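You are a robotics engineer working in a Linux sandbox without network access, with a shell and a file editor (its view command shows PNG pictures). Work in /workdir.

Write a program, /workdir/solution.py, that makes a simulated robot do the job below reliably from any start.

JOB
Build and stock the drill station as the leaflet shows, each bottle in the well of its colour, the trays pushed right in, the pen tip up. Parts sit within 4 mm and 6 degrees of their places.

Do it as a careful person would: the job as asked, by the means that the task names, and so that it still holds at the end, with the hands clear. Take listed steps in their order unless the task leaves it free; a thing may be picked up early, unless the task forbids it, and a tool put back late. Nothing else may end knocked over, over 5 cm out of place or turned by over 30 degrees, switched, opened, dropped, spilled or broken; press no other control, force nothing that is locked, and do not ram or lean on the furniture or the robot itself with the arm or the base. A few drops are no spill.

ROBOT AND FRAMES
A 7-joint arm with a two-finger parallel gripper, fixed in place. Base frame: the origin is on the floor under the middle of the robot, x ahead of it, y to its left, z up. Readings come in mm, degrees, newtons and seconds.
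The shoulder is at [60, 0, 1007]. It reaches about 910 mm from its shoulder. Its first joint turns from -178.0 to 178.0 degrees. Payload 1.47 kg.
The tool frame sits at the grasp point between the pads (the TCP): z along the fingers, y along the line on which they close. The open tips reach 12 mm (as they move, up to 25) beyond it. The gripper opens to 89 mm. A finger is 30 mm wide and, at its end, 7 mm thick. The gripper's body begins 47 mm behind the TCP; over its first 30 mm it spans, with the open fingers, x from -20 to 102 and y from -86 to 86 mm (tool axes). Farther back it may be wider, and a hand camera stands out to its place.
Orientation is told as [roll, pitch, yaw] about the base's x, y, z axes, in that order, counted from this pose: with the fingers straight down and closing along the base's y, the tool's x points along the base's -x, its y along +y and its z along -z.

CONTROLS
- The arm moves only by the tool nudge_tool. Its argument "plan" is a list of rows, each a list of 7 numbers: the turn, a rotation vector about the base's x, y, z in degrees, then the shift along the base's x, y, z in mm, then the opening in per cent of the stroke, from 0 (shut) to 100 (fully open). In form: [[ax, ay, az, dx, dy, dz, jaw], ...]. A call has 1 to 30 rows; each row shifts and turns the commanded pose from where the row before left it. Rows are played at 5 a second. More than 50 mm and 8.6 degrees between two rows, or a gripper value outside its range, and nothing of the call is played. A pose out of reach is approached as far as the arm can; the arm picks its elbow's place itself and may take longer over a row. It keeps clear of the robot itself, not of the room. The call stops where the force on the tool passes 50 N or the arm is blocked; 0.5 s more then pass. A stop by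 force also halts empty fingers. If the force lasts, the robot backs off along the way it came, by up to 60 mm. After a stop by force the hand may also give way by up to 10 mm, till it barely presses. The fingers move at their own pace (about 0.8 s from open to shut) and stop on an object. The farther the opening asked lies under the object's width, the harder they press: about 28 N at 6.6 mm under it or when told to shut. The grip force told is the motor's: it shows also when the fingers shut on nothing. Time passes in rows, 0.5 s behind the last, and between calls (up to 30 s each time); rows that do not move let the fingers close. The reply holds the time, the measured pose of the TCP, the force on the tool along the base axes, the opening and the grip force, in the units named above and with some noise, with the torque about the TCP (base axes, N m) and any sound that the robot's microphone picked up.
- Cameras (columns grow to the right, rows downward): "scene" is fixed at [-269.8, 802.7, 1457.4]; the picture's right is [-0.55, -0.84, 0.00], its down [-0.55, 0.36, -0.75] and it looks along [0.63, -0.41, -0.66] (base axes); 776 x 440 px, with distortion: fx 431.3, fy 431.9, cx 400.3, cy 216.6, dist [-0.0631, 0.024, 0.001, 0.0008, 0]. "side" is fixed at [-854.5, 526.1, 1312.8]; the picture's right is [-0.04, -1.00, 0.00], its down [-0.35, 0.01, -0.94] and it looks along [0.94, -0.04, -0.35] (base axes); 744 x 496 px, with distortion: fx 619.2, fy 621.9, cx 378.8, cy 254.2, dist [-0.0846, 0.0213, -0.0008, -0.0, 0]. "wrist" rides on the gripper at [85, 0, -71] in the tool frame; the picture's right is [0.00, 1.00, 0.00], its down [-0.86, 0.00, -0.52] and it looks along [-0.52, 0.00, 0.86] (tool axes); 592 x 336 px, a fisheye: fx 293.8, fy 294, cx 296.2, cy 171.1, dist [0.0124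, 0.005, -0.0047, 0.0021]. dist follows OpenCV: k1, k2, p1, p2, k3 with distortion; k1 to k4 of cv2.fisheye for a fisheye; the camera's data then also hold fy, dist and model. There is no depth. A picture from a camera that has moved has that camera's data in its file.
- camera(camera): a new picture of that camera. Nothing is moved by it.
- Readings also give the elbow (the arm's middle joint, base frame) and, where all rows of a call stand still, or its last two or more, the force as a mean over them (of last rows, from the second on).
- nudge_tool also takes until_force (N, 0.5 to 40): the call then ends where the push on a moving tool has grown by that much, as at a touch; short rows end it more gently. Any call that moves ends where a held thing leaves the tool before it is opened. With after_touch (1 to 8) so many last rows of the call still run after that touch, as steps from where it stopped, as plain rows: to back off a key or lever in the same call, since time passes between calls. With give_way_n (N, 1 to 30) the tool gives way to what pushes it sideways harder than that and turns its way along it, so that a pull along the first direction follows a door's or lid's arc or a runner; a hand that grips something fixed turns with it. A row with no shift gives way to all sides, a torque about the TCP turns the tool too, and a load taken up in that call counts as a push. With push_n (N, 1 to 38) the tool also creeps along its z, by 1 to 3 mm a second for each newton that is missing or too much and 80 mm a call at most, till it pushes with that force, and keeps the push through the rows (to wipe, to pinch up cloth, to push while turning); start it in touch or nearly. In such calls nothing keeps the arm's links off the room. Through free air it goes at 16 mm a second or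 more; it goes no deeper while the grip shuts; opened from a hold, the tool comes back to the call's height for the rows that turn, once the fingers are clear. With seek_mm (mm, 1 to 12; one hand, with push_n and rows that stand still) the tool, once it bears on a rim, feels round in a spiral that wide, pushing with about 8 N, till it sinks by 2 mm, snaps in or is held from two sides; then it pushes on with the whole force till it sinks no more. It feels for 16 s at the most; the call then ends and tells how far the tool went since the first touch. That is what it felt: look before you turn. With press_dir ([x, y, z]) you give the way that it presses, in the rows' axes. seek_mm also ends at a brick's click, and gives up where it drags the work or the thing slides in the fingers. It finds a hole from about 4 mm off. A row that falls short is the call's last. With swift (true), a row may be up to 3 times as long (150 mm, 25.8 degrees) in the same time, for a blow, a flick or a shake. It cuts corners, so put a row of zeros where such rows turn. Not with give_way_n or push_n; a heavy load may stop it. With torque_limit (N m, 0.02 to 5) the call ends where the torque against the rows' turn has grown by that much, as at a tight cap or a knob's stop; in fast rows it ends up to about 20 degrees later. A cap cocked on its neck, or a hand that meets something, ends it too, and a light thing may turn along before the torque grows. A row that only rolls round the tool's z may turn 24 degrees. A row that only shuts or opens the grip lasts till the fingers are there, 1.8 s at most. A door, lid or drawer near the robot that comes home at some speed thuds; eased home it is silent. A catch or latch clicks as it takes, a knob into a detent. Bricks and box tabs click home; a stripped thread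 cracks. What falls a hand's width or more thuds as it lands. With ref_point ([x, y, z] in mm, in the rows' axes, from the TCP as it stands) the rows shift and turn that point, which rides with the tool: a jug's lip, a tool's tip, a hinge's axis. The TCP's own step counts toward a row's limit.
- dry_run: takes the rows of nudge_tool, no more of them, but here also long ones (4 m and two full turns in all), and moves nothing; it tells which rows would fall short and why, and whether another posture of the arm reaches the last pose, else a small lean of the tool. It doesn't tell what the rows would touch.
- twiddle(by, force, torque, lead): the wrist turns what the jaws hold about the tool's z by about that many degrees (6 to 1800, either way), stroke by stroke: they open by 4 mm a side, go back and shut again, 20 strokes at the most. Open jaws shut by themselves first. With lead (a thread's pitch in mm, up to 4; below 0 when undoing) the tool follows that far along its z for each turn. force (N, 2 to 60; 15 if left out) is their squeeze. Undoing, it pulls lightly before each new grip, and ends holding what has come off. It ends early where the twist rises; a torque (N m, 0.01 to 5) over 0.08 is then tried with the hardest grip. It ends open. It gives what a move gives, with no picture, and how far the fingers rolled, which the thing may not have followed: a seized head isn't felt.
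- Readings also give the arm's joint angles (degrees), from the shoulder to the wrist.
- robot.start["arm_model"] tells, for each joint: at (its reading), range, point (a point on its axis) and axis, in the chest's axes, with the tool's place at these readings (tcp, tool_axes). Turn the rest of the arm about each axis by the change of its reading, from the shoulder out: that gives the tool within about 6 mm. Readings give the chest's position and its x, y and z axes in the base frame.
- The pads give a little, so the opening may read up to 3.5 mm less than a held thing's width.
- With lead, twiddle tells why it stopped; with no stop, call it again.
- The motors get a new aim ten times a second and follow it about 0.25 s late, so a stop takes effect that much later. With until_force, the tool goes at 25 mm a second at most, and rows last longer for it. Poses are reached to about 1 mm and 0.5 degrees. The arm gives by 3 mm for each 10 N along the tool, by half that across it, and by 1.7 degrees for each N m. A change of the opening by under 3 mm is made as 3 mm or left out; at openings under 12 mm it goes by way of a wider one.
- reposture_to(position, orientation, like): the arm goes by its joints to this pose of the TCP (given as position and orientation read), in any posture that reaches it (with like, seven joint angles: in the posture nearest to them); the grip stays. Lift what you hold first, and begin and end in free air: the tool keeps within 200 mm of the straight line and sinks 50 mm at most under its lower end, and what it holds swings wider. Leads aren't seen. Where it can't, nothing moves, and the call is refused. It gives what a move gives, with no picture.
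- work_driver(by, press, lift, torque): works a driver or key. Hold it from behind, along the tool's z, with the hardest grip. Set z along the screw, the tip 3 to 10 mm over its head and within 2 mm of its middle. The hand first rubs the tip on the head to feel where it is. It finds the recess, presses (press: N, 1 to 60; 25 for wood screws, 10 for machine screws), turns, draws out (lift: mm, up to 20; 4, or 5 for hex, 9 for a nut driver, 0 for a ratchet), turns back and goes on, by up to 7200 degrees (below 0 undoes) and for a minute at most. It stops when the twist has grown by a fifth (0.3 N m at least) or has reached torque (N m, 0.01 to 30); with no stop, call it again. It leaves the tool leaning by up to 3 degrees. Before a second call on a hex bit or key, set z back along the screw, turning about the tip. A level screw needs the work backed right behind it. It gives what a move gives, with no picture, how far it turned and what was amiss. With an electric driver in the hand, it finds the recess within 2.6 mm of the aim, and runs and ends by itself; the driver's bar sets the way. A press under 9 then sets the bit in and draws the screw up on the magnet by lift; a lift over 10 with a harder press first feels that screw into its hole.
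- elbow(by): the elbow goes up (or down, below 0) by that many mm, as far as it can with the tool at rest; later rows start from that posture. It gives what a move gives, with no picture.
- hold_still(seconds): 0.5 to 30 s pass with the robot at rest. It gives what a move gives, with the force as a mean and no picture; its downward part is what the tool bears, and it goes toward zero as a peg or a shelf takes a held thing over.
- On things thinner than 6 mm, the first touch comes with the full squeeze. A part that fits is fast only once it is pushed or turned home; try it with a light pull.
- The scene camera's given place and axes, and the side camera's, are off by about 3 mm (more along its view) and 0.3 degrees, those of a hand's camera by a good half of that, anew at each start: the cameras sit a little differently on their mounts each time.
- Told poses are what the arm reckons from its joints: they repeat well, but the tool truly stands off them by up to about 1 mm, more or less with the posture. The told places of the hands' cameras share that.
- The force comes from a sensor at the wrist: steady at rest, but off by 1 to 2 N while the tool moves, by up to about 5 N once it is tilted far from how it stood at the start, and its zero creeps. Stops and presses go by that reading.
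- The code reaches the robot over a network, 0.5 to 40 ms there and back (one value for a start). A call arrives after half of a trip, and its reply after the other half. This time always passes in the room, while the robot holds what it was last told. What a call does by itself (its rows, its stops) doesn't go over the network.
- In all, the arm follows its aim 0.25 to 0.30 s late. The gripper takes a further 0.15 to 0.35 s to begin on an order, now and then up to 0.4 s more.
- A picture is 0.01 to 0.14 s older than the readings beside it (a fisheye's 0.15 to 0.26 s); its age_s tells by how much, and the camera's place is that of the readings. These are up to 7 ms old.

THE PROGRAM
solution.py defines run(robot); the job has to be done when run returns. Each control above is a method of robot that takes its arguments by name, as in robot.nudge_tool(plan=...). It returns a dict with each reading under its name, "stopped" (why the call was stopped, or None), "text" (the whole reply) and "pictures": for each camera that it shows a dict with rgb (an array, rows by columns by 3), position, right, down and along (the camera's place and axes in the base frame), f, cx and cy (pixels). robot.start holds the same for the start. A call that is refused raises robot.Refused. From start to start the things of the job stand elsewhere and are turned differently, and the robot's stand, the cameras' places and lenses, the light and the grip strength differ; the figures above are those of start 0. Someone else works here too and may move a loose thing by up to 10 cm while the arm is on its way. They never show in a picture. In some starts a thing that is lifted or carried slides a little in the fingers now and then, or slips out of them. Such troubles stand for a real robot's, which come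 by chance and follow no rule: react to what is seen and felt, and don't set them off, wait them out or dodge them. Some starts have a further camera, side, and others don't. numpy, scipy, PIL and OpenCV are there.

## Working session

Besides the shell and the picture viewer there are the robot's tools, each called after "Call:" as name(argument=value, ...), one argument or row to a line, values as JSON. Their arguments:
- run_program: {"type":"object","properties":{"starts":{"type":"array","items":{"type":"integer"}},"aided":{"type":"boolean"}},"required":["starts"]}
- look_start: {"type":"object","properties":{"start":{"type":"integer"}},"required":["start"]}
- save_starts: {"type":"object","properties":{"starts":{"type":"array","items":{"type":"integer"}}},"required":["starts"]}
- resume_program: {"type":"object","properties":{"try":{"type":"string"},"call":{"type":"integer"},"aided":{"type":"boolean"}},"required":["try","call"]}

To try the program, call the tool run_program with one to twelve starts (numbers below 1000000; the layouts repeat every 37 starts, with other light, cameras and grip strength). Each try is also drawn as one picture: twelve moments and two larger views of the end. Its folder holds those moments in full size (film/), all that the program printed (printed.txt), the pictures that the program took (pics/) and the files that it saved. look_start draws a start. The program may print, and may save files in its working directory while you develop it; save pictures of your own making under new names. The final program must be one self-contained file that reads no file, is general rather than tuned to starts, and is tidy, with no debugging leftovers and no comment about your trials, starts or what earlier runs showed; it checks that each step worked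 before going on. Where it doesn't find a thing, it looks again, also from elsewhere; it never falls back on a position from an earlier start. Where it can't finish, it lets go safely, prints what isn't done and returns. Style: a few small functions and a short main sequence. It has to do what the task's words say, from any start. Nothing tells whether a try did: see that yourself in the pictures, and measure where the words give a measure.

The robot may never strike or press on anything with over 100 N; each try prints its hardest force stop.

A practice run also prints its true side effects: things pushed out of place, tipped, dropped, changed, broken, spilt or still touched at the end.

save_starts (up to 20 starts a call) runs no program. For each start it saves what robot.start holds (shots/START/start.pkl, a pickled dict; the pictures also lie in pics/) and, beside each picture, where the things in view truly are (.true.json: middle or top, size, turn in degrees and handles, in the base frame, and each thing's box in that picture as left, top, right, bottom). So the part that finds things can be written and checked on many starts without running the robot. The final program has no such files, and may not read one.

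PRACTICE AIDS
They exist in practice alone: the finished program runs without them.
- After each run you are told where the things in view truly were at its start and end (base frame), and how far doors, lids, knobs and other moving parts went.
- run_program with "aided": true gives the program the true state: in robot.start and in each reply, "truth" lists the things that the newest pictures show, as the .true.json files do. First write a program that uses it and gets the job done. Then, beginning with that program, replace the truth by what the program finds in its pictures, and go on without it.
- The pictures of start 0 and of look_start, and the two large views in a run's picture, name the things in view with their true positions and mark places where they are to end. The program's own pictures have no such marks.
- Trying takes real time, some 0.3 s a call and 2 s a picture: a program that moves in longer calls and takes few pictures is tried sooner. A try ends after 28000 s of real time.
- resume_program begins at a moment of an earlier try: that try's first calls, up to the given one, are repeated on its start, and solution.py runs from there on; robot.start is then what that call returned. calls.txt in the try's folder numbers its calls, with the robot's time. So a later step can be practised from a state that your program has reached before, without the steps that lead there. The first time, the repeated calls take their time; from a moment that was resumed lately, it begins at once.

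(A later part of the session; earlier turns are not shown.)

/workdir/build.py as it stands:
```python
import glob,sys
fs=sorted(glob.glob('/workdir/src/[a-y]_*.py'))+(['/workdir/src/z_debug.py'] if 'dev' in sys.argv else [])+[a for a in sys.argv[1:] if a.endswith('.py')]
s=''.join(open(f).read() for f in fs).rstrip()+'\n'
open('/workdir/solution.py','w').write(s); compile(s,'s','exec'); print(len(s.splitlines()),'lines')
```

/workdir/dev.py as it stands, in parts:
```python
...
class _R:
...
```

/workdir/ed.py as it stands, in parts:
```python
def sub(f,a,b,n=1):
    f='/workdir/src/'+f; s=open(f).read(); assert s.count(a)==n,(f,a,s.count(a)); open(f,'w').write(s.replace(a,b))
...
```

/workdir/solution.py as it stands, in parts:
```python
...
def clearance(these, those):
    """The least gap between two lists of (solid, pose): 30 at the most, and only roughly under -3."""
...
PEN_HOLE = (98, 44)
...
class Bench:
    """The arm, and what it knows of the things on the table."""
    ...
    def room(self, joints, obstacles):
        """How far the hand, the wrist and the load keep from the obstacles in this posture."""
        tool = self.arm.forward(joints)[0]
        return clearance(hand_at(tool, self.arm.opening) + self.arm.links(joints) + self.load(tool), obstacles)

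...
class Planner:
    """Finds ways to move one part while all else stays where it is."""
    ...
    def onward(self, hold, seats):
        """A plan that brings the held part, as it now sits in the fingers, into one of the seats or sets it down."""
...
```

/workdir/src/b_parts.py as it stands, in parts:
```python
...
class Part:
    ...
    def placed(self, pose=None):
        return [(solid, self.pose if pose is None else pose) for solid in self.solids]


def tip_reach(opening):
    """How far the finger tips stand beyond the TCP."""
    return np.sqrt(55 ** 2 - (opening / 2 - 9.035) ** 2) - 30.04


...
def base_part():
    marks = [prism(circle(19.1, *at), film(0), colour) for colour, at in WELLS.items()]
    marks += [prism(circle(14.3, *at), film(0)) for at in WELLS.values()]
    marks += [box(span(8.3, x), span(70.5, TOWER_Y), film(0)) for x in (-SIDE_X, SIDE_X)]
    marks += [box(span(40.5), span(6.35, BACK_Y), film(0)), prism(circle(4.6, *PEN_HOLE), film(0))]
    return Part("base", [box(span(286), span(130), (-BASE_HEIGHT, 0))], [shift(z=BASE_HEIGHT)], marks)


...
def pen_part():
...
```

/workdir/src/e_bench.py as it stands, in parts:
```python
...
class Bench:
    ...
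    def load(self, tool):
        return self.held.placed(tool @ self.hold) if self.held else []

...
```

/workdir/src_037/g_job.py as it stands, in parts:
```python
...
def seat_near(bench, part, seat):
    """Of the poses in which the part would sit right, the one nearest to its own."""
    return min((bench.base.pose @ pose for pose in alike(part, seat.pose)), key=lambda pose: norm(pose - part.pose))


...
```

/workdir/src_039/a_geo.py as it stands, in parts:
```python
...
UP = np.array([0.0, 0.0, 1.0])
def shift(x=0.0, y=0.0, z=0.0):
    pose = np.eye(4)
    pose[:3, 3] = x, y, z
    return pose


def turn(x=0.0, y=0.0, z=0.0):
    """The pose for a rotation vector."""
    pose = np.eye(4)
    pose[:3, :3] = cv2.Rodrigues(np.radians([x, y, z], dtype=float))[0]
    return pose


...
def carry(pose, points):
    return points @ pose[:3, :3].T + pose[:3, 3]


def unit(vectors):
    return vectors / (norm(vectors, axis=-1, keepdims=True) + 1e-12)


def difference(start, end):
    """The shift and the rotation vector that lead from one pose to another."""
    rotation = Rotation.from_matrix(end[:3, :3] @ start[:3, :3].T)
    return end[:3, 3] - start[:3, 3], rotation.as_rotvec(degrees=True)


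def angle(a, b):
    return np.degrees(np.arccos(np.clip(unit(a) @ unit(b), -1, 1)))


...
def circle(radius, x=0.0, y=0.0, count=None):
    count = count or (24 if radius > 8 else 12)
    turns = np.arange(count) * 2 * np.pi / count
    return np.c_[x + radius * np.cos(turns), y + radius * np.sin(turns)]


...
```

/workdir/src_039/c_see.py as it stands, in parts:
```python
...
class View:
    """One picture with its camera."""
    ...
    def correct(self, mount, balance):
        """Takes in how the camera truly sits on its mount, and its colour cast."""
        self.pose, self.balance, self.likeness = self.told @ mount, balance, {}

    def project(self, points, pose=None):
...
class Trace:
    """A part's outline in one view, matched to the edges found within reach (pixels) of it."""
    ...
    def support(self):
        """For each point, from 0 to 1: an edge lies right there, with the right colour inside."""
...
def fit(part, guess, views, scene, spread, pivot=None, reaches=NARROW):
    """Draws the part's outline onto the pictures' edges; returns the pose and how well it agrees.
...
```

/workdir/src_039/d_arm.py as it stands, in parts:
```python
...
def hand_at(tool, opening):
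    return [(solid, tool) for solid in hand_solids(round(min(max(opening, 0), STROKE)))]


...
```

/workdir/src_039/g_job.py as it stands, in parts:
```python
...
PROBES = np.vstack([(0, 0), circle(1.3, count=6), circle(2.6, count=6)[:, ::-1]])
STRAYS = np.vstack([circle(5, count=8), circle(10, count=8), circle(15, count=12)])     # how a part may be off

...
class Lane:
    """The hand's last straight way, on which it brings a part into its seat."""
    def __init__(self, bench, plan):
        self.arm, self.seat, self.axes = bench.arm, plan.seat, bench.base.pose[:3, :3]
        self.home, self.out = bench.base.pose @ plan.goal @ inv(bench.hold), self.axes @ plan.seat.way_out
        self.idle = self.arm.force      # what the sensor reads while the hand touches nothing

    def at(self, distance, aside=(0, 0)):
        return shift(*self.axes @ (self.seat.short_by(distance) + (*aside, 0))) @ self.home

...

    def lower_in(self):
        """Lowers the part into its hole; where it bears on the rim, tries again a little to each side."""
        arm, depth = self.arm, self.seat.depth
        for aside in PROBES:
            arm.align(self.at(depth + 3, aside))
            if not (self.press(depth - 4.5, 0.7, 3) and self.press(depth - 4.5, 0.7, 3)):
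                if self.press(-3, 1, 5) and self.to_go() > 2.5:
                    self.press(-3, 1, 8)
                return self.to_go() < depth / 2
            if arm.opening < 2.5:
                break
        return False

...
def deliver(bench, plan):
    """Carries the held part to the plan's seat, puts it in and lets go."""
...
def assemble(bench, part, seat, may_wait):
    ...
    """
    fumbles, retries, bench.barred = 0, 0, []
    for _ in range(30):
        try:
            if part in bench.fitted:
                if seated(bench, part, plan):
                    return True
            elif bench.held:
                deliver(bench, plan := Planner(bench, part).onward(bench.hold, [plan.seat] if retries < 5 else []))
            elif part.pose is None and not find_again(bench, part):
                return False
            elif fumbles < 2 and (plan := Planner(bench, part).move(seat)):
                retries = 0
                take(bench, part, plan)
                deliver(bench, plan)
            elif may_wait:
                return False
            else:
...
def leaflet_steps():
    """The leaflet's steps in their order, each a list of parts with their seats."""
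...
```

View /workdir/a.png

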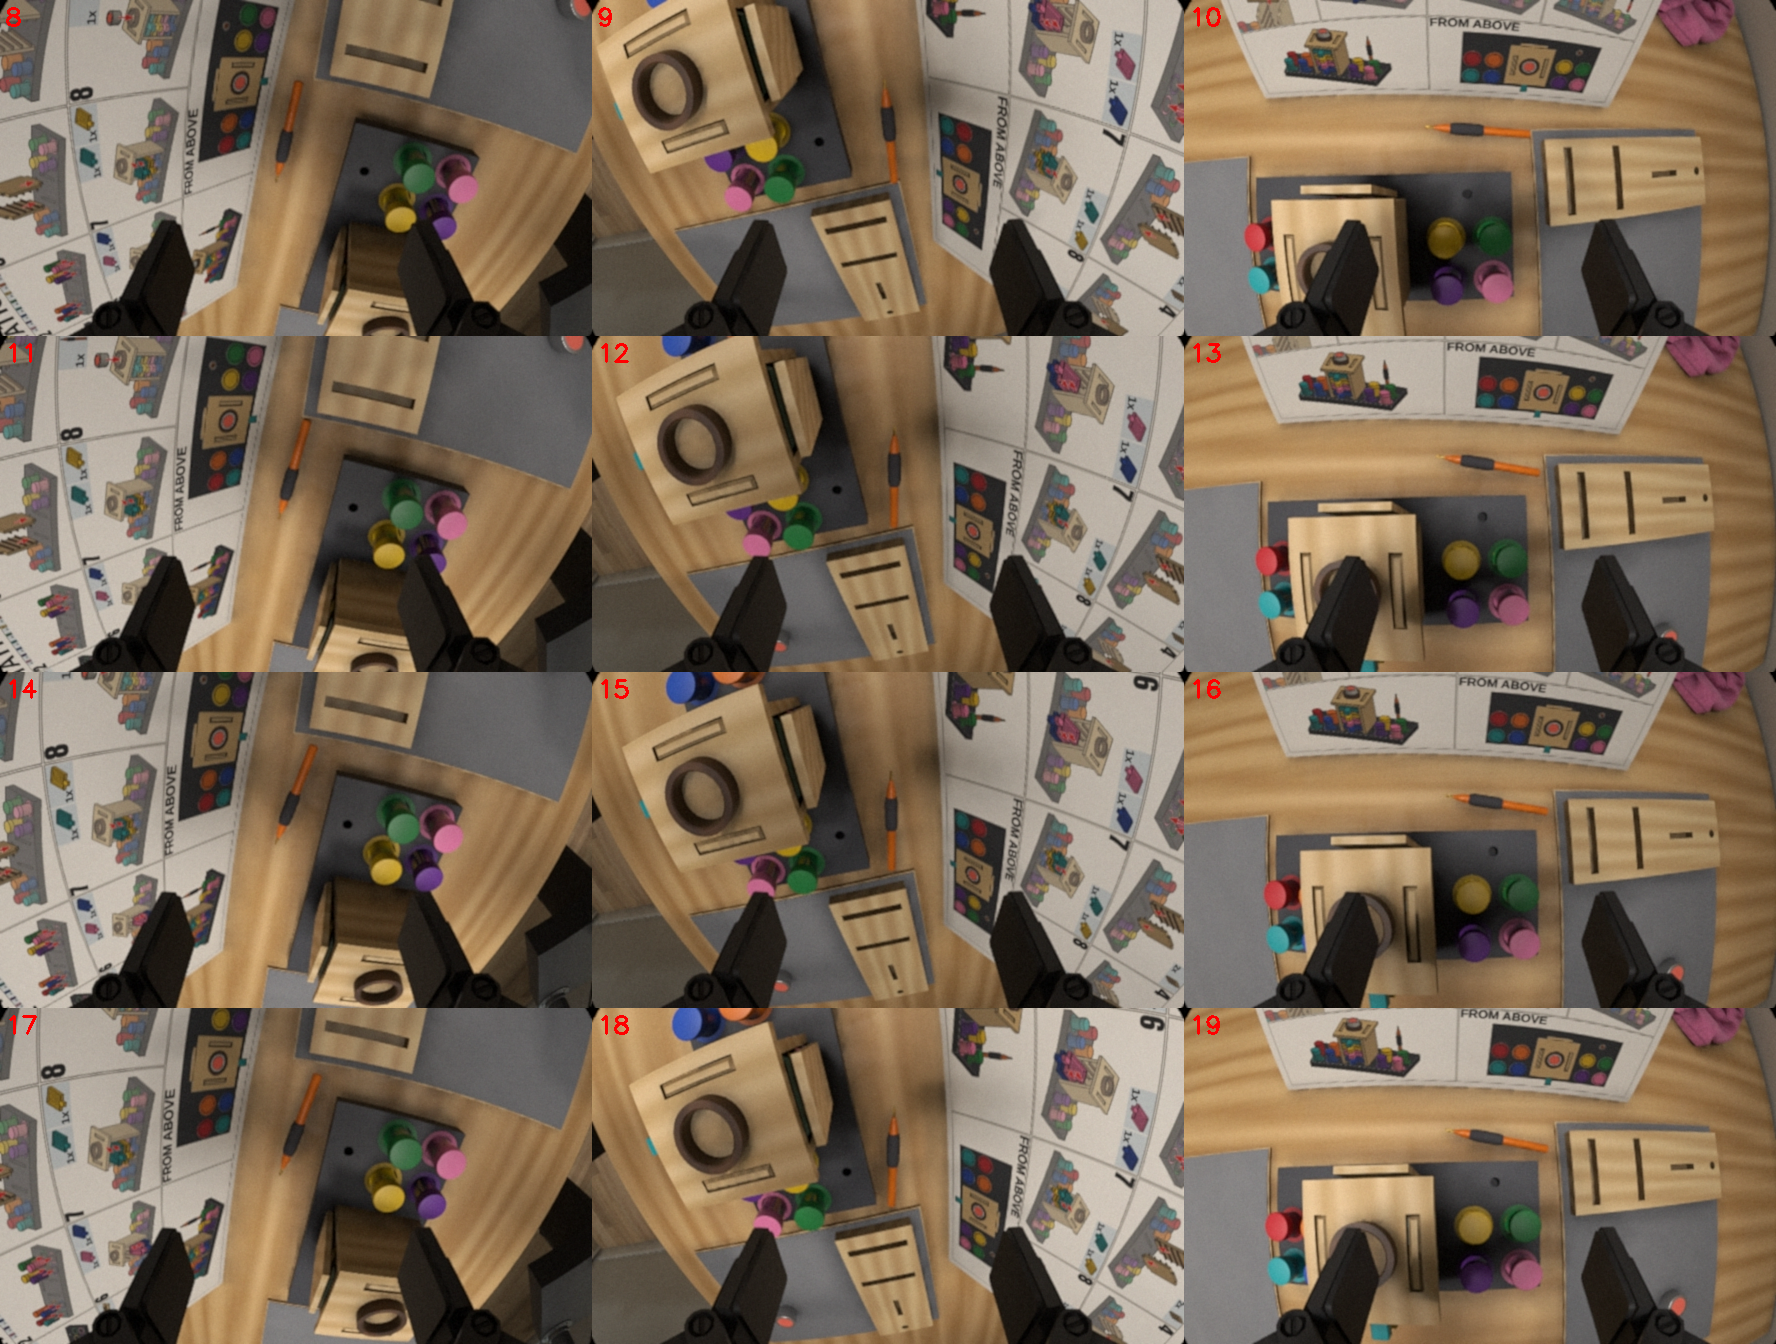

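```bash
cd /workdir && grep -i "PLAN\|search\|SETBACK\|MISFIT\|INSERT\|fit " runs/041_start1035/log.txt | cut -c1-150 | sed -n 30,70p; cat > t95.py <<'E'
from dev import *
import glob
D='/workdir/runs/041_start1035'; S=pickle.load(open(D+'/states.pkl','rb'))
F=sorted(glob.glob(D+'/pics/*wrist.png'),key=lambda f:int(f.split('/')[-1].split('_')[0])); print(len(S),len(F))
pen,base=pen_part(),base_part(); ims=[]
for i in (29,30,32,34):
    s=S[i]; c=dict(s['cam']); c['rgb']=cv2.imread(F[i])[...,::-1].copy(); v=View(c,hand_at(s['tool'],s['opening'])[:6]); v.correct(s['mount'],s['balance'])
    B=s['poses']['base']; P=s['tool']@s['hold']; fs=[f for f in s['fits']]
    print(i,'pen butt in station',carry(inv(B)@P,np.array([0,0,-10.5])).round(1),'tilt',angle(P[:3,2],UP).round(1),'cam',carry(inv(B),v.pose[:3,3]).round(0),'tool y',(inv(B)@s['tool'])[:3,1].round(2))
    im=cv2.resize(c['rgb'],None,fx=4,fy=4,interpolation=cv2.INTER_CUBIC)
    for part,Q,col in ((pen,P,(0,255,255)),(base,B,(255,0,255))):
        t=Trace(v,part,Q,[],1); 
        for p in v.project(carry(Q,t.points)): cv2.circle(im,tuple(np.int32(p*4+1.5)),1,col,-1)
    cx,cy=np.int32(v.project(carry(P,np.array([[0,0,20.]])))[0]*4); cx=np.clip(cx,300,2000); cy=np.clip(cy,450,890)
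    ims.append(im[cy-450:cy+450,cx-220:cx+220])
cv2.imwrite('a.png',np.hstack(ims)[...,::-1])
E
python build.py dev; python t95.py; python build.py
```

```text
1677.5  fit tried pen pic 31 score 0.75 d [-0.0, 0.4, 2.0] [0.2, 0.5, -0.1]
1677.5  fit track_base base pic 31 score 0.78 d [0.4, 0.3, -0.0] [-0.0, -0.0, 0.1]
1683.8  fit tried pen pic 32 score 0.70 d [-0.1, -0.0, -0.2] [0.4, 0.5, 0.1]
1683.8  fit track_base base pic 32 score 0.82 d [0.0, -0.5, -0.0] [-0.0, 0.0, 0.1]
1750.7 INSERT lower_in False to go 15.2 took 67
1759.8 SETBACK the pen does not go in
1764.3  fit tried pen pic 33 score 0.69 d [-0.0, -0.1, 2.2] [0.5, 0.5, 0.0]
1764.3  fit track_base base pic 33 score 0.82 d [-0.3, 0.5, -0.0] [-0.0, 0.0, -0.3]
1769.7  fit tried pen pic 34 score 0.77 d [0.0, -0.1, -0.1] [0.4, 0.5, -0.1]
1769.7  fit track_base base pic 34 score 0.80 d [-0.2, -0.0, -0.0] [-0.0, 0.0, 0.1]
1824.1 INSERT lower_in False to go 15.2 took 54
1832.4 SETBACK the pen does not go in
1837.4  fit tried pen pic 35 score 0.74 d [-0.2, -0.1, 2.3] [0.4, 0.7, 0.0]
1837.4  fit track_base base pic 35 score 0.80 d [0.1, -0.0, -0.0] [-0.0, 0.0, -0.2]
1842.8  fit tried pen pic 36 score 0.75 d [0.1, 0.3, 0.4] [0.1, 0.3, -0.1]
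1842.8  fit track_base base pic 36 score 0.78 d [0.2, -0.4, 0.0] [-0.0, 0.0, 0.4]
1912.2 INSERT lower_in False to go 15.2 took 69
1921.0 SETBACK the pen does not go in
1925.1  fit tried pen pic 37 score 0.79 d [-0.3, 0.1, 2.1] [0.3, 0.6, -0.0]
1925.1  fit track_base base pic 37 score 0.83 d [0.1, 0.5, -0.0] [-0.0, 0.0, -0.2]
1930.7  fit tried pen pic 38 score 0.77 d [0.2, 0.1, 0.4] [-0.1, -0.1, -0.1]
1930.7  fit track_base base pic 38 score 0.79 d [0.1, -0.3, 0.0] [-0.0, -0.0, 0.2]
1992.3 INSERT lower_in False to go 15.3 took 62
2002.9 SETBACK the pen does not go in
2005.4 SETBACK the pen cannot be put down as it is held
2006.2 SETBACK the pen cannot be put down as it is held
2007.1 SETBACK the pen cannot be put down as it is held
2008.0 SETBACK the pen cannot be put down as it is held
2008.9 SETBACK the pen cannot be put down as it is held
2009.8 SETBACK the pen cannot be put down as it is held
2010.7 SETBACK the pen cannot be put down as it is held
2011.5 SETBACK the pen cannot be put down as it is held
2012.4 SETBACK the pen cannot be put down as it is held
2013.3 SETBACK the pen cannot be put down as it is held
2014.2 SETBACK the pen cannot be put down as it is held
2015.1 SETBACK the pen cannot be put down as it is held
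2016.0 SETBACK the pen cannot be put down as it is held
2016.8 SETBACK the pen cannot be put down as it is held
2017.7 SETBACK the pen cannot be put down as it is held
2018.6 SETBACK the pen cannot be put down as it is held
2019.5 SETBACK the pen cannot be put down as it is held
1939 lines
39 39
29 pen butt in station [98.3 43.8 82.8] tilt 0.1 cam [191. -50. 165.] tool y [-0.71 -0.71  0.  ]
30 pen butt in station [98.3 43.7  7.6] tilt 0.1 cam [191. -51.  92.] tool y [-0.71 -0.7   0.01]
32 pen butt in station [98.6 43.7  7.3] tilt 0.2 cam [212. -23.  95.] tool y [-0.51 -0.86  0.01]
34 pen butt in station [98.2 44.3  8.1] tilt 0.2 cam [190. -50.  98.] tool y [-0.71 -0.7   0.01]
1816 lines
```

View /workdir/a.png

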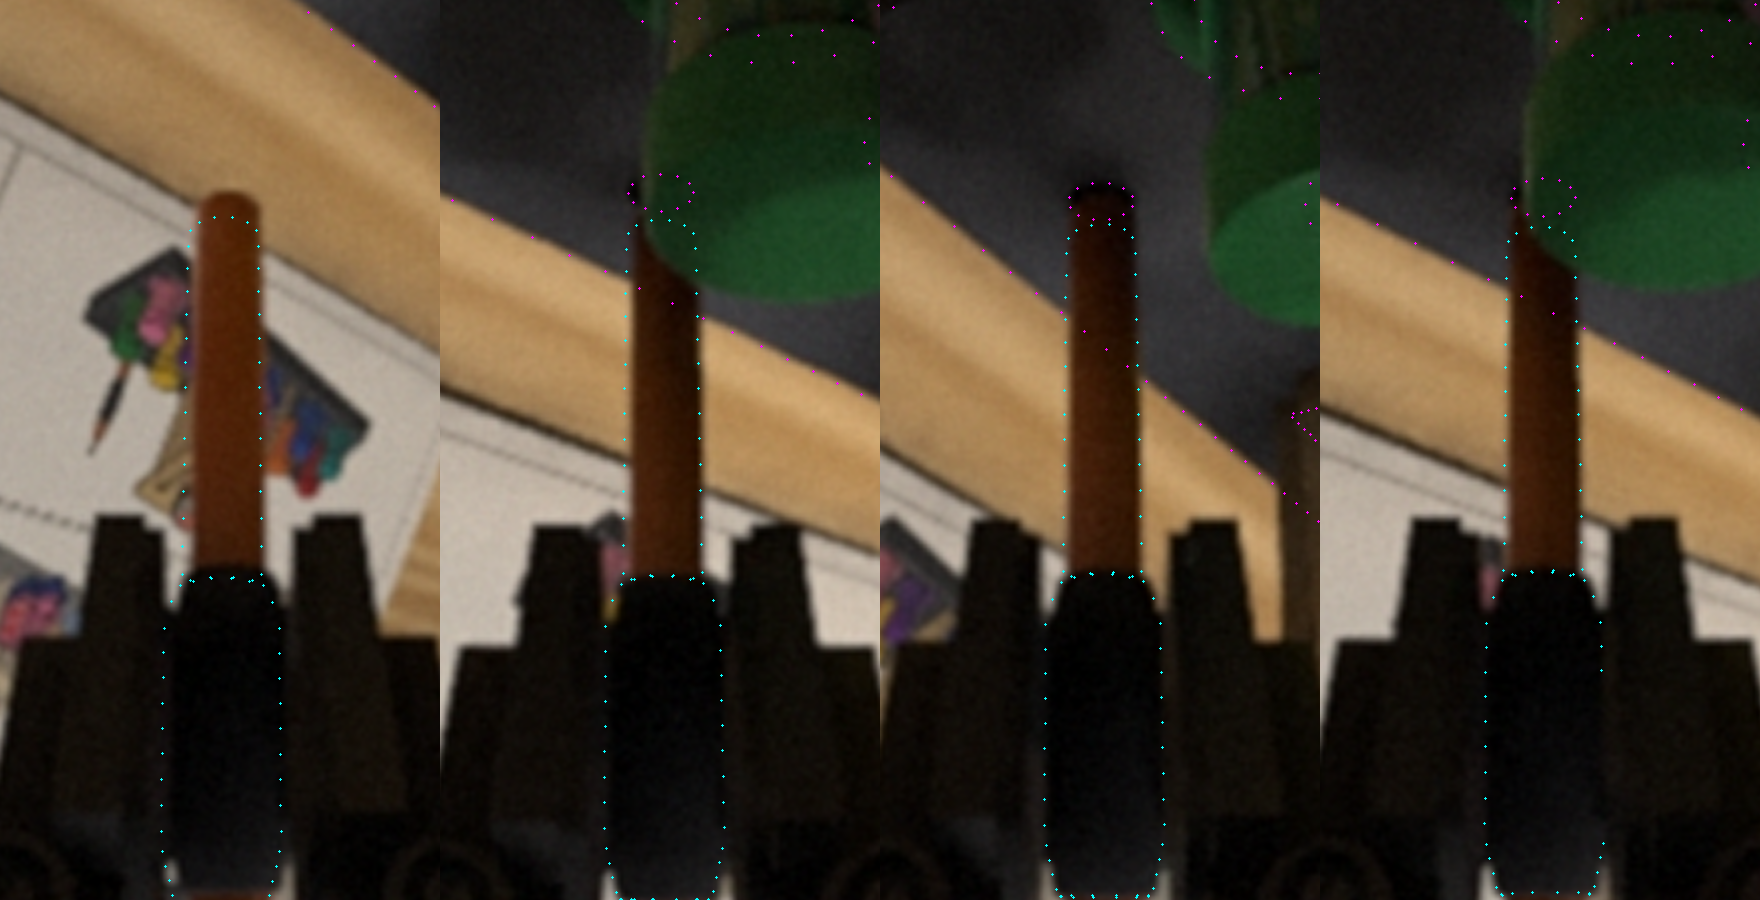

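```bash
cd /workdir && python build.py dev; sed -n 1,150p src/c_see.py; cat > t96.py <<'E'
from dev import *
import glob
D='/workdir/runs/041_start1035'; S=pickle.load(open(D+'/states.pkl','rb'))
F=sorted(glob.glob(D+'/pics/*wrist.png'),key=lambda f:int(f.split('/')[-1].split('_')[0]))
pen,base=pen_part(),base_part()
def V(i):
    s=S[i]; c=dict(s['cam']); c['rgb']=cv2.imread(F[i])[...,::-1].copy(); v=View(c,hand_at(s['tool'],s['opening'])[:6]); v.correct(s['mount'],s['balance']); return v
if __name__=='__main__':
  for i in (29,31,32,33,35):
    s=S[i]; v=V(i); B=s['poses']['base']; base.pose=B; N=sum(leaflet_steps(),[])
    scene=base.placed()+[x for p,st in N[:-2] for x in p.placed(B@st.pose)]
    tips=s['tool']@shift(z=tip_reach(s['opening'])-6); P=s['tool']@S[29]['hold']; butt=np.array([0,0,-10.5]); toc=unit((v.pose[:3,3]-carry(P,butt))*(1,1,0))
    print('pic',i)
    for name,slide in [('0',np.eye(4))]+[('sw%g'%a,turn(y=a)) for a in (-7,-3.5,3.5,7)]+[('drop%g'%d,shift(*-d*tips[2,:3]*(1,0,1))) for d in (3,6)]:
        Q,sc=fit(pen,tips@slide@inv(tips)@P,[v],scene,(3,1,3,.5,4,1.5),tips); d=carry(Q,butt)-carry(P,butt); o,r=difference(tips,Q@inv(P)@tips)
        t=Trace(v,pen,Q,scene,1.5); e=(t.points[:,2]<-10)
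        print('  %-7s score %.2f butt toward cam %.1f up %.1f side %.1f | off %.1f rot %.1f | end %d sup %.2f of %d'%(name,sc,d@toc,d[2],d@np.cross(UP,toc),norm(o),norm(r),e.sum(),t.support()[e].mean() if e.any() else -1,len(e)))
E
python t96.py; python build.py
```

```text
1939 lines
# ---------------------------------------------------------------- seeing

# hue, how far it may stray, least and most saturation
COLOURS = {"red": (0, 9, 0.4, 1), "orange": (23, 7, 0.5, 1), "yellow": (52, 14, 0.42, 1), "green": (128, 20, 0.2, 1),
           "teal": (177, 18, 0.15, 1), "blue": (227, 18, 0.22, 1), "purple": (280, 20, 0.2, 1),
           "pink": (339, 20, 0.17, 0.56), "wood": (36, 12, 0.2, 1), "wax": (6, 11, 0.3, 1)}
NARROW, WIDE = (5, 3, 2, 1.5), (10, 6, 4, 2)    # how far, in pixels, the rounds of a fit reach for an edge
BLURS = (3, 3, 2, 2, 1.5, 1.5, 1, 1)
CHANCE = np.random.default_rng(0)


class View:
    """One picture with its camera."""

    def __init__(self, picture, hand=()):
        self.lens, self.hand = picture, list(hand)
        self.rgb = cv2.GaussianBlur(picture["rgb"].astype(np.float32), (0, 0), 0.7)
        self.tones = 150 * np.log(self.rgb + 50)     # edges in the shade count as much as those in the light
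        self.told = shift(*picture["position"])
        self.told[:3, :3] = np.transpose([picture[axis] for axis in ("right", "down", "along")])
        self.correct(np.eye(4), np.ones(3))

    def correct(self, mount, balance):
        """Takes in how the camera truly sits on its mount, and its colour cast."""
        self.pose, self.balance, self.likeness = self.told @ mount, balance, {}

    def project(self, points, pose=None):
        x, y, z = np.moveaxis(carry(inv(self.pose if pose is None else pose), points), -1, 0)
        k, radius = self.lens["dist"], np.hypot(x, y) + 1e-9
        if self.lens["model"] == "fisheye":
            off = np.arctan2(radius, z)
            scale = off * np.polyval([*k[::-1], 1], off ** 2) / radius
        else:
            z = np.maximum(z, radius / 2)
            scale = np.polyval([k[4], k[1], k[0], 1], (radius / z) ** 2) / z
        return np.stack([self.lens["f"] * x * scale + self.lens["cx"],
                         self.lens["fy"] * y * scale + self.lens["cy"]], -1)

    def contains(self, pixels):
        margin = np.minimum(pixels, np.array(self.rgb.shape[1::-1]) - 1 - pixels)
        return (margin.min(-1) > 3) & (margin.sum(-1) > 30)

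    @cached_property
    def edges(self):
        """The picture's edges, their directions as doubled angles, blurred less and less."""
        slope = (cv2.Sobel(self.tones, -1, 1, 0) + 1j * cv2.Sobel(self.tones, -1, 0, 1)) / 8
        field = (slope ** 2).sum(2) / ((abs(slope) ** 2).sum(2) + 100)
        return [cv2.GaussianBlur(np.float32(np.dstack([field.real, field.imag])), (0, 0), blur) for blur in BLURS]

    def colour(self, name):
        """How well each pixel has the colour, from 0 to 1."""
        if name not in self.likeness:
            hue, saturation, value = cv2.split(cv2.cvtColor(self.rgb * np.float32(self.balance), cv2.COLOR_RGB2HSV))
            if name == "dark":
                match = np.clip((95 - value) / 30, 0, 1)
            elif name == "white":
                match = np.clip((value - 110) / 40, 0, 1) * np.clip((0.25 - saturation) / 0.1, 0, 1)
            else:
                middle, stray, least, most = COLOURS[name]
                stray = stray * np.clip(60 / (value + 1), 1, 2.5)       # hues are unsure in the shade
                match = (np.clip(2.5 - 2 * abs((hue - middle + 180) % 360 - 180) / stray, 0, 1)
                         * np.clip(np.minimum(saturation - least, most - saturation) / 0.1 + 0.5, 0, 1))
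            self.likeness[name] = match
        return self.likeness[name]


def sample(image, pixels):
    pixels = np.float32(pixels)
    return cv2.remap(image, pixels[..., 0], pixels[..., 1], cv2.INTER_LINEAR, borderMode=cv2.BORDER_REPLICATE)


def hidden(eye, points, solids):
    """Which points have one of the (solid, pose) between them and the eye."""
    rays, found = unit(points - eye), np.zeros(len(points), bool)
    for solid, pose in solids:
        near = norm(np.cross(rays, carry(pose, solid.centre) - eye), axis=1) < solid.radius
        if near.any():
            into = inv(pose)
            found[near] |= solid.crossing(carry(into, eye), carry(into, points[near])) < 1
    return found


def outline(part, pose, eye):
    """Points on the outlines that the part shows to the eye: place, tangent and which piece."""
    eye, pieces = carry(inv(pose), eye), part.solids + part.marks
    rows = []
    for index, piece in enumerate(pieces):
        chosen = piece.showing(eye, pose[2, :3]) & (piece.plain > 0)
        points, tangents = piece.points[chosen], piece.tangents[chosen]
        shown = piece.window.crossing(eye, points) < 1 if piece.window else np.ones(len(points), bool)
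        for solid in part.solids[bool(piece.window):]:
            merges = solid is not piece and solid.colour and (solid.colour, solid.plain) == (piece.colour, piece.plain)
            shown &= solid.crossing(eye, points) >= (np.inf if merges else 1)
        rows.append(np.c_[points, tangents, np.full(len(points), index)][shown])
    rows = np.vstack(rows)
    return rows[:, :3], rows[:, 3:6], rows[:, 6].astype(int)


class Trace:
    """A part's outline in one view, matched to the edges found within reach (pixels) of it."""

    def __init__(self, view, part, pose, scene, reach):
        eye, self.view, self.pieces = view.pose[:3, 3], view, part.solids + part.marks
        points, tangents, index = outline(part, pose, eye)
        pixels = view.project(carry(pose, points))
        keep = view.contains(pixels)
        keep[keep] = ~hidden(eye, carry(pose, points[keep]), view.hand + scene)
        self.points, self.index, self.pixels = points[keep], index[keep], pixels[keep]
        along = unit(view.project(carry(pose, self.points + 0.1 * tangents[keep])) - self.pixels)
        centres = view.project(carry(pose, np.array([piece.centre for piece in self.pieces])))
        across = along[:, ::-1] * [-1, 1]
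        self.outward = across * np.sign(((self.pixels - centres[self.index]) * across).sum(1, keepdims=True))
        self.grain = np.maximum(0.6 * view.lens["f"] / norm(carry(pose, self.points) - eye, axis=1), 1)
        self.plain = np.array([piece.plain for piece in self.pieces])[self.index]
        self.offset, self.strength = self.search(along, reach) if keep.any() else (np.zeros(0),) * 2
        self.weight = self.strength * self.plain

    def search(self, along, reach):
        steps = np.arange(-reach - 1, reach + 1.1, 0.5)
        outward, along = (way[:, None] * self.grain[:, None, None] for way in (self.outward, along))
        line = self.pixels[:, None] + steps[:, None] * outward
        left, right = (sample(self.view.tones, line + side * along) for side in (-0.7, 0.7))
        across = norm((left + right)[:, 2:] - (left + right)[:, :-2], axis=2) / 2
        askew = norm(left - right, axis=2)[:, 1:-1] / 1.4
        before, middle, after = across[:, :-2], across[:, 1:-1], across[:, 2:]
        peak = (middle >= before) & (middle > after) & (middle > 3) & (askew[:, 1:-1] < 0.6 * middle)
        merit = peak * np.sqrt(middle) * np.exp(-0.5 * (steps[2:-2] / reach) ** 2)
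        best = np.arange(len(merit)), merit.argmax(1)
        bend = np.minimum(before[best] - 2 * middle[best] + after[best], -1e-6)
        fine = np.clip((before[best] - after[best]) / bend / 4, -0.25, 0.25)
        return steps[2:-2][best[1]] + fine, peak[best] * np.minimum(middle[best] / 10, 1)

    def errors(self, pose, camera=None):
        moved = self.view.project(carry(pose, self.points), camera) - self.pixels
        return (moved * self.outward).sum(1) / self.grain - self.offset

    def support(self):
        """For each point, from 0 to 1: an edge lies right there, with the right colour inside."""
        support = np.sqrt(self.strength) * np.clip(2 - abs(self.offset) / 0.7, 0, 1)
        inside = (self.pixels - 1.8 * self.grain[:, None] * self.outward)[None]
        for index in set(self.index):
            if self.pieces[index].colour:
                match = sample(self.view.colour(self.pieces[index].colour), inside)[0]
                support = np.where(self.index == index, support * (0.2 + 0.8 * match), support)
        return support


first_of, score_of = itemgetter(0), itemgetter(1)


pic 29
  0       score 0.67 butt toward cam -0.6 up -1.6 side -0.1 | off 1.7 rot 0.7 | end 6 sup 0.17 of 104
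  sw-7    score 0.65 butt toward cam -7.5 up -0.5 side -0.3 | off 2.4 rot 7.0 | end 6 sup 0.05 of 96
  sw-3.5  score 0.72 butt toward cam -3.3 up -1.3 side -0.2 | off 2.1 rot 3.3 | end 6 sup 0.16 of 99
  sw3.5   score 0.66 butt toward cam 3.5 up -1.5 side 0.1 | off 1.0 rot 3.6 | end 6 sup 0.82 of 96
  sw7     score 0.67 butt toward cam 4.2 up -1.5 side 0.1 | off 1.1 rot 4.9 | end 6 sup 0.81 of 96
  drop3   score 0.71 butt toward cam -1.1 up -1.6 side -0.2 | off 1.9 rot 0.9 | end 6 sup 0.17 of 104
  drop6   score 0.42 butt toward cam -3.2 up -5.9 side -0.2 | off 6.4 rot 2.1 | end 6 sup 0.83 of 110
pic 31
  0       score 0.67 butt toward cam -1.2 up -1.3 side -0.1 | off 1.6 rot 0.9 | end 6 sup 0.21 of 104
  sw-7    score 0.73 butt toward cam -7.6 up -0.4 side -0.3 | off 2.2 rot 7.1 | end 6 sup 0.25 of 98
  sw-3.5  score 0.69 butt toward cam -4.0 up -1.0 side -0.1 | off 1.9 rot 3.8 | end 6 sup 0.28 of 100
  sw3.5   score 0.68 butt toward cam 3.2 up -1.2 side 0.1 | off 0.8 rot 3.3 | end 6 sup 0.81 of 96
  sw7     score 0.65 butt toward cam 4.3 up -1.1 side 0.2 | off 0.8 rot 4.8 | end 6 sup 0.69 of 96
  drop3   score 0.69 butt toward cam -2.0 up -1.3 side -0.1 | off 1.8 rot 1.4 | end 6 sup 0.24 of 104
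  drop6   score 0.44 butt toward cam -2.4 up -4.9 side -0.3 | off 5.3 rot 1.6 | end 6 sup 0.90 of 110
pic 32
  0       score 0.69 butt toward cam -0.9 up -1.7 side -0.1 | off 1.8 rot 0.7 | end 6 sup 0.19 of 104
  sw-7    score 0.75 butt toward cam -7.6 up -0.9 side -0.4 | off 2.5 rot 7.0 | end 6 sup 0.33 of 96
  sw-3.5  score 0.74 butt toward cam -4.0 up -1.4 side -0.3 | off 2.2 rot 3.7 | end 6 sup 0.33 of 100
  sw3.5   score 0.64 butt toward cam 2.4 up -1.5 side 0.0 | off 1.2 rot 2.6 | end 6 sup 0.17 of 98
  sw7     score 0.64 butt toward cam 7.9 up -0.8 side 0.3 | off 0.7 rot 7.1 | end 6 sup 0.66 of 96
  drop3   score 0.70 butt toward cam -1.7 up -1.7 side -0.2 | off 2.0 rot 1.2 | end 6 sup 0.25 of 104
  drop6   score 0.41 butt toward cam -0.2 up -6.5 side -0.1 | off 6.5 rot 0.3 | end 6 sup 0.88 of 112
pic 33
  0       score 0.65 butt toward cam -0.4 up -1.5 side -0.1 | off 1.6 rot 0.8 | end 6 sup 0.18 of 104
  sw-7    score 0.70 butt toward cam -6.3 up -1.0 side -0.3 | off 2.4 rot 6.4 | end 6 sup 0.31 of 92
  sw-3.5  score 0.69 butt toward cam -3.8 up -1.3 side -0.3 | off 2.1 rot 3.7 | end 6 sup 0.25 of 94
  sw3.5   score 0.65 butt toward cam 3.8 up -1.2 side 0.0 | off 0.9 rot 3.7 | end 6 sup 0.76 of 96
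  sw7     score 0.66 butt toward cam 4.5 up -1.1 side 0.1 | off 0.9 rot 5.0 | end 6 sup 0.66 of 96
  drop3   score 0.65 butt toward cam -1.2 up -1.6 side -0.2 | off 1.8 rot 1.1 | end 6 sup 0.20 of 104
  drop6   score 0.43 butt toward cam -1.8 up -5.2 side -0.3 | off 5.4 rot 1.1 | end 6 sup 0.79 of 112
pic 35
  0       score 0.64 butt toward cam -0.6 up -1.7 side -0.4 | off 1.9 rot 0.8 | end 6 sup 0.15 of 98
  sw-7    score 0.72 butt toward cam -7.1 up -1.1 side -0.7 | off 2.6 rot 6.9 | end 6 sup 0.27 of 91
  sw-3.5  score 0.70 butt toward cam -3.7 up -1.5 side -0.5 | off 2.3 rot 3.7 | end 6 sup 0.20 of 91
  sw3.5   score 0.67 butt toward cam 4.0 up -1.3 side -0.2 | off 1.1 rot 3.9 | end 6 sup 0.76 of 91
  sw7     score 0.65 butt toward cam 4.6 up -1.2 side -0.2 | off 1.1 rot 4.9 | end 6 sup 0.65 of 91
  drop3   score 0.67 butt toward cam -1.6 up -1.8 side -0.5 | off 2.1 rot 1.3 | end 6 sup 0.13 of 98
  drop6   score 0.43 butt toward cam -2.1 up -5.8 side -0.6 | off 6.0 rot 1.5 | end 6 sup 0.86 of 110
1816 lines
```

```bash
cd /workdir && python - <<'E'
from ed import *
sub('g_job.py','''STRAYS = np.vstack(''','''DEPTHS = (2.6, -2.6, 3.7, -3.7, 4.8, -4.8, 5.9, -5.9)   # probes along the line of sight, which pictures tell least well
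STRAYS = np.vstack(''')
sub('g_job.py','''        self.arm, self.seat, self.axes = bench.arm, plan.seat, bench.base.pose[:3, :3]
''','''        self.bench, self.arm, self.seat, self.axes = bench, bench.arm, plan.seat, bench.base.pose[:3, :3]
''')
sub('g_job.py','''    def lower_in(self):''','''    def probes(self):
        """Where to feel for the hole: round its place, then further off where the hand and the part have room."""
        yield from PROBES
        for aside in np.outer(DEPTHS, unit(np.cross(self.axes.T @ self.home[:3, 1], UP))[:2]):
            solids = hand_at(self.at(0, aside), self.arm.opening) + self.bench.load(self.at(self.seat.depth + 3, aside))
            if clearance(solids, self.bench.scene()) > 0:
                yield aside

    def lower_in(self):''')
sub('g_job.py','for aside in PROBES:','for aside in self.probes():')
sub('g_job.py','''                deliver(bench, plan := Planner(bench, part).onward(bench.hold, [plan.seat] if retries < 5 else []))
''','''                deliver(bench, plan := Planner(bench, part).onward(bench.hold, [plan.seat] if retries % 6 < 5 else []))
''')
E
python build.py dev; cat > t97.py <<'E'
from t96 import *
import dev,types
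bench=Bench(dev._R(1035%37)); N=sum(leaflet_steps(),[])
for i in (30,32):
    s=S[i]; B=bench.base.pose=s['poses']['base']
    for p,st in N[:-2]: p.pose=B@st.pose
    pen,seat=N[-2]; bench.things=[bench.base]+[p for p,_ in N]; bench.held,bench.hold=pen,s['hold']; bench.arm.opening=s['opening']
    pen.pose=s['tool']@s['hold']; goal=inv(B)@seat_near(B,pen,seat)
    L=Lane(bench,types.SimpleNamespace(seat=seat,goal=goal)); print(np.round(list(L.probes())[13:],1).tolist(), 'cam dir',unit((inv(B)@V(i).pose)[:2,3]-PEN_HOLE).round(2))
E
python t97.py; python build.py; awk 'length>120' solution.py; python -m pyflakes solution.py 2>/dev/null; python -c "
import solution; print(len(solution.leaflet_steps()))"; cp -r src src_042; diff <(cat src_039/*.py) <(cat src_042/*.py); grep -n "truth\|open(\|pickle\|log(" solution.py | grep -v np.log
```

```text
1948 lines
[[-1.8, 1.9], [1.8, -1.9], [-2.6, 2.6], [2.6, -2.6], [-3.4, 3.4], [3.4, -3.4], [-4.1, 4.2], [4.1, -4.2]] cam dir [ 0.7  -0.72]
[[-2.2, 1.3], [2.2, -1.3], [-3.2, 1.9], [3.2, -1.9], [-4.1, 2.4], [4.1, -2.4], [-5.1, 3.0], [5.1, -3.0]] cam dir [ 0.86 -0.51]
1825 lines
10
232c232
<         pose, step, drag = self.pose, stroke / 8, 0.3 * self.solids[0].radius ** 2
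---
>         pose, step, drag = self.pose, stroke / 8, 0.3 * norm(self.corners - self.middle, axis=1).max() ** 2
305a306
>     grips += [grip for tilt in (128, 142) for grip in all_round(18, 26.6, tilt, cost=3)]
954a956,960
>     @property
>     def roofs(self):
>         """The roof, once it is on."""
>         return [thing for thing in self.fitted if thing.name == "roof"]
> 
1092a1099,1106
>     def perches(self, part, views):
>         """Poses of a part that has fallen on the roof. The empty ring would pass for a pot whose lid is hidden."""
>         for roof, rest in product(self.roofs, part.rests + part.tumbles()):
>             for pose in candidates(part, rest, views, roof.pose @ shift(z=8), (60, 60), 3.0)[:1]:
>                 pose = grope(part, pose, views, self.scene(part))
>                 if not part.lidded or lid_bonus(part, pose, views, self.scene(part)) > 0:
>                     yield pose
> 
1117c1131
<             guesses = [grope(part, guess, views, self.scene(part)) for guess in rough]
---
>             guesses = [grope(part, guess, views, self.scene(part)) for guess in rough] + list(self.perches(part, views))
1119c1133
<             askew, better = self.likeliest(part, guesses, views, (5, 5, 5), self.rack)
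---
>             askew, better = self.likeliest(part, guesses, views, (5, 5, 5), self.rack, *self.roofs)
1401,1402c1415,1416
<         holds += [(top - trail * way, UP, 1.2, 40 if part.period else 2 * trail) for trail in (4, 10)]
<         for (point, out, bite, longest), tilt, spin in product(holds, (0, 20, 45), range(0, 360, 90)):
---
>         holds += [(top - trail * way, UP, 1.2, 40 if part.period else 2 * trail + 8) for trail in (1, 4, 10)]
>         for (point, out, bite, longest), tilt, spin in product(holds, (0, 20, 35, 45), range(0, 360, 90)):
1440a1455
> DEPTHS = (2.6, -2.6, 3.7, -3.7, 4.8, -4.8, 5.9, -5.9)   # probes along the line of sight, which pictures tell least well
1534c1549
<         self.arm, self.seat, self.axes = bench.arm, plan.seat, bench.base.pose[:3, :3]
---
>         self.bench, self.arm, self.seat, self.axes = bench, bench.arm, plan.seat, bench.base.pose[:3, :3]
1560a1576,1583
>     def probes(self):
>         """Where to feel for the hole: round its place, then further off where the hand and the part have room."""
>         yield from PROBES
>         for aside in np.outer(DEPTHS, unit(np.cross(self.axes.T @ self.home[:3, 1], UP))[:2]):
>             solids = hand_at(self.at(0, aside), self.arm.opening) + self.bench.load(self.at(self.seat.depth + 3, aside))
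>             if clearance(solids, self.bench.scene()) > 0:
>                 yield aside
> 
1564c1587
<         for aside in PROBES:
---
>         for aside in self.probes():
1728c1751
<                 deliver(bench, plan := Planner(bench, part).onward(bench.hold, [plan.seat] if retries < 5 else []))
---
>                 deliver(bench, plan := Planner(bench, part).onward(bench.hold, [plan.seat] if retries % 6 < 5 else []))
```

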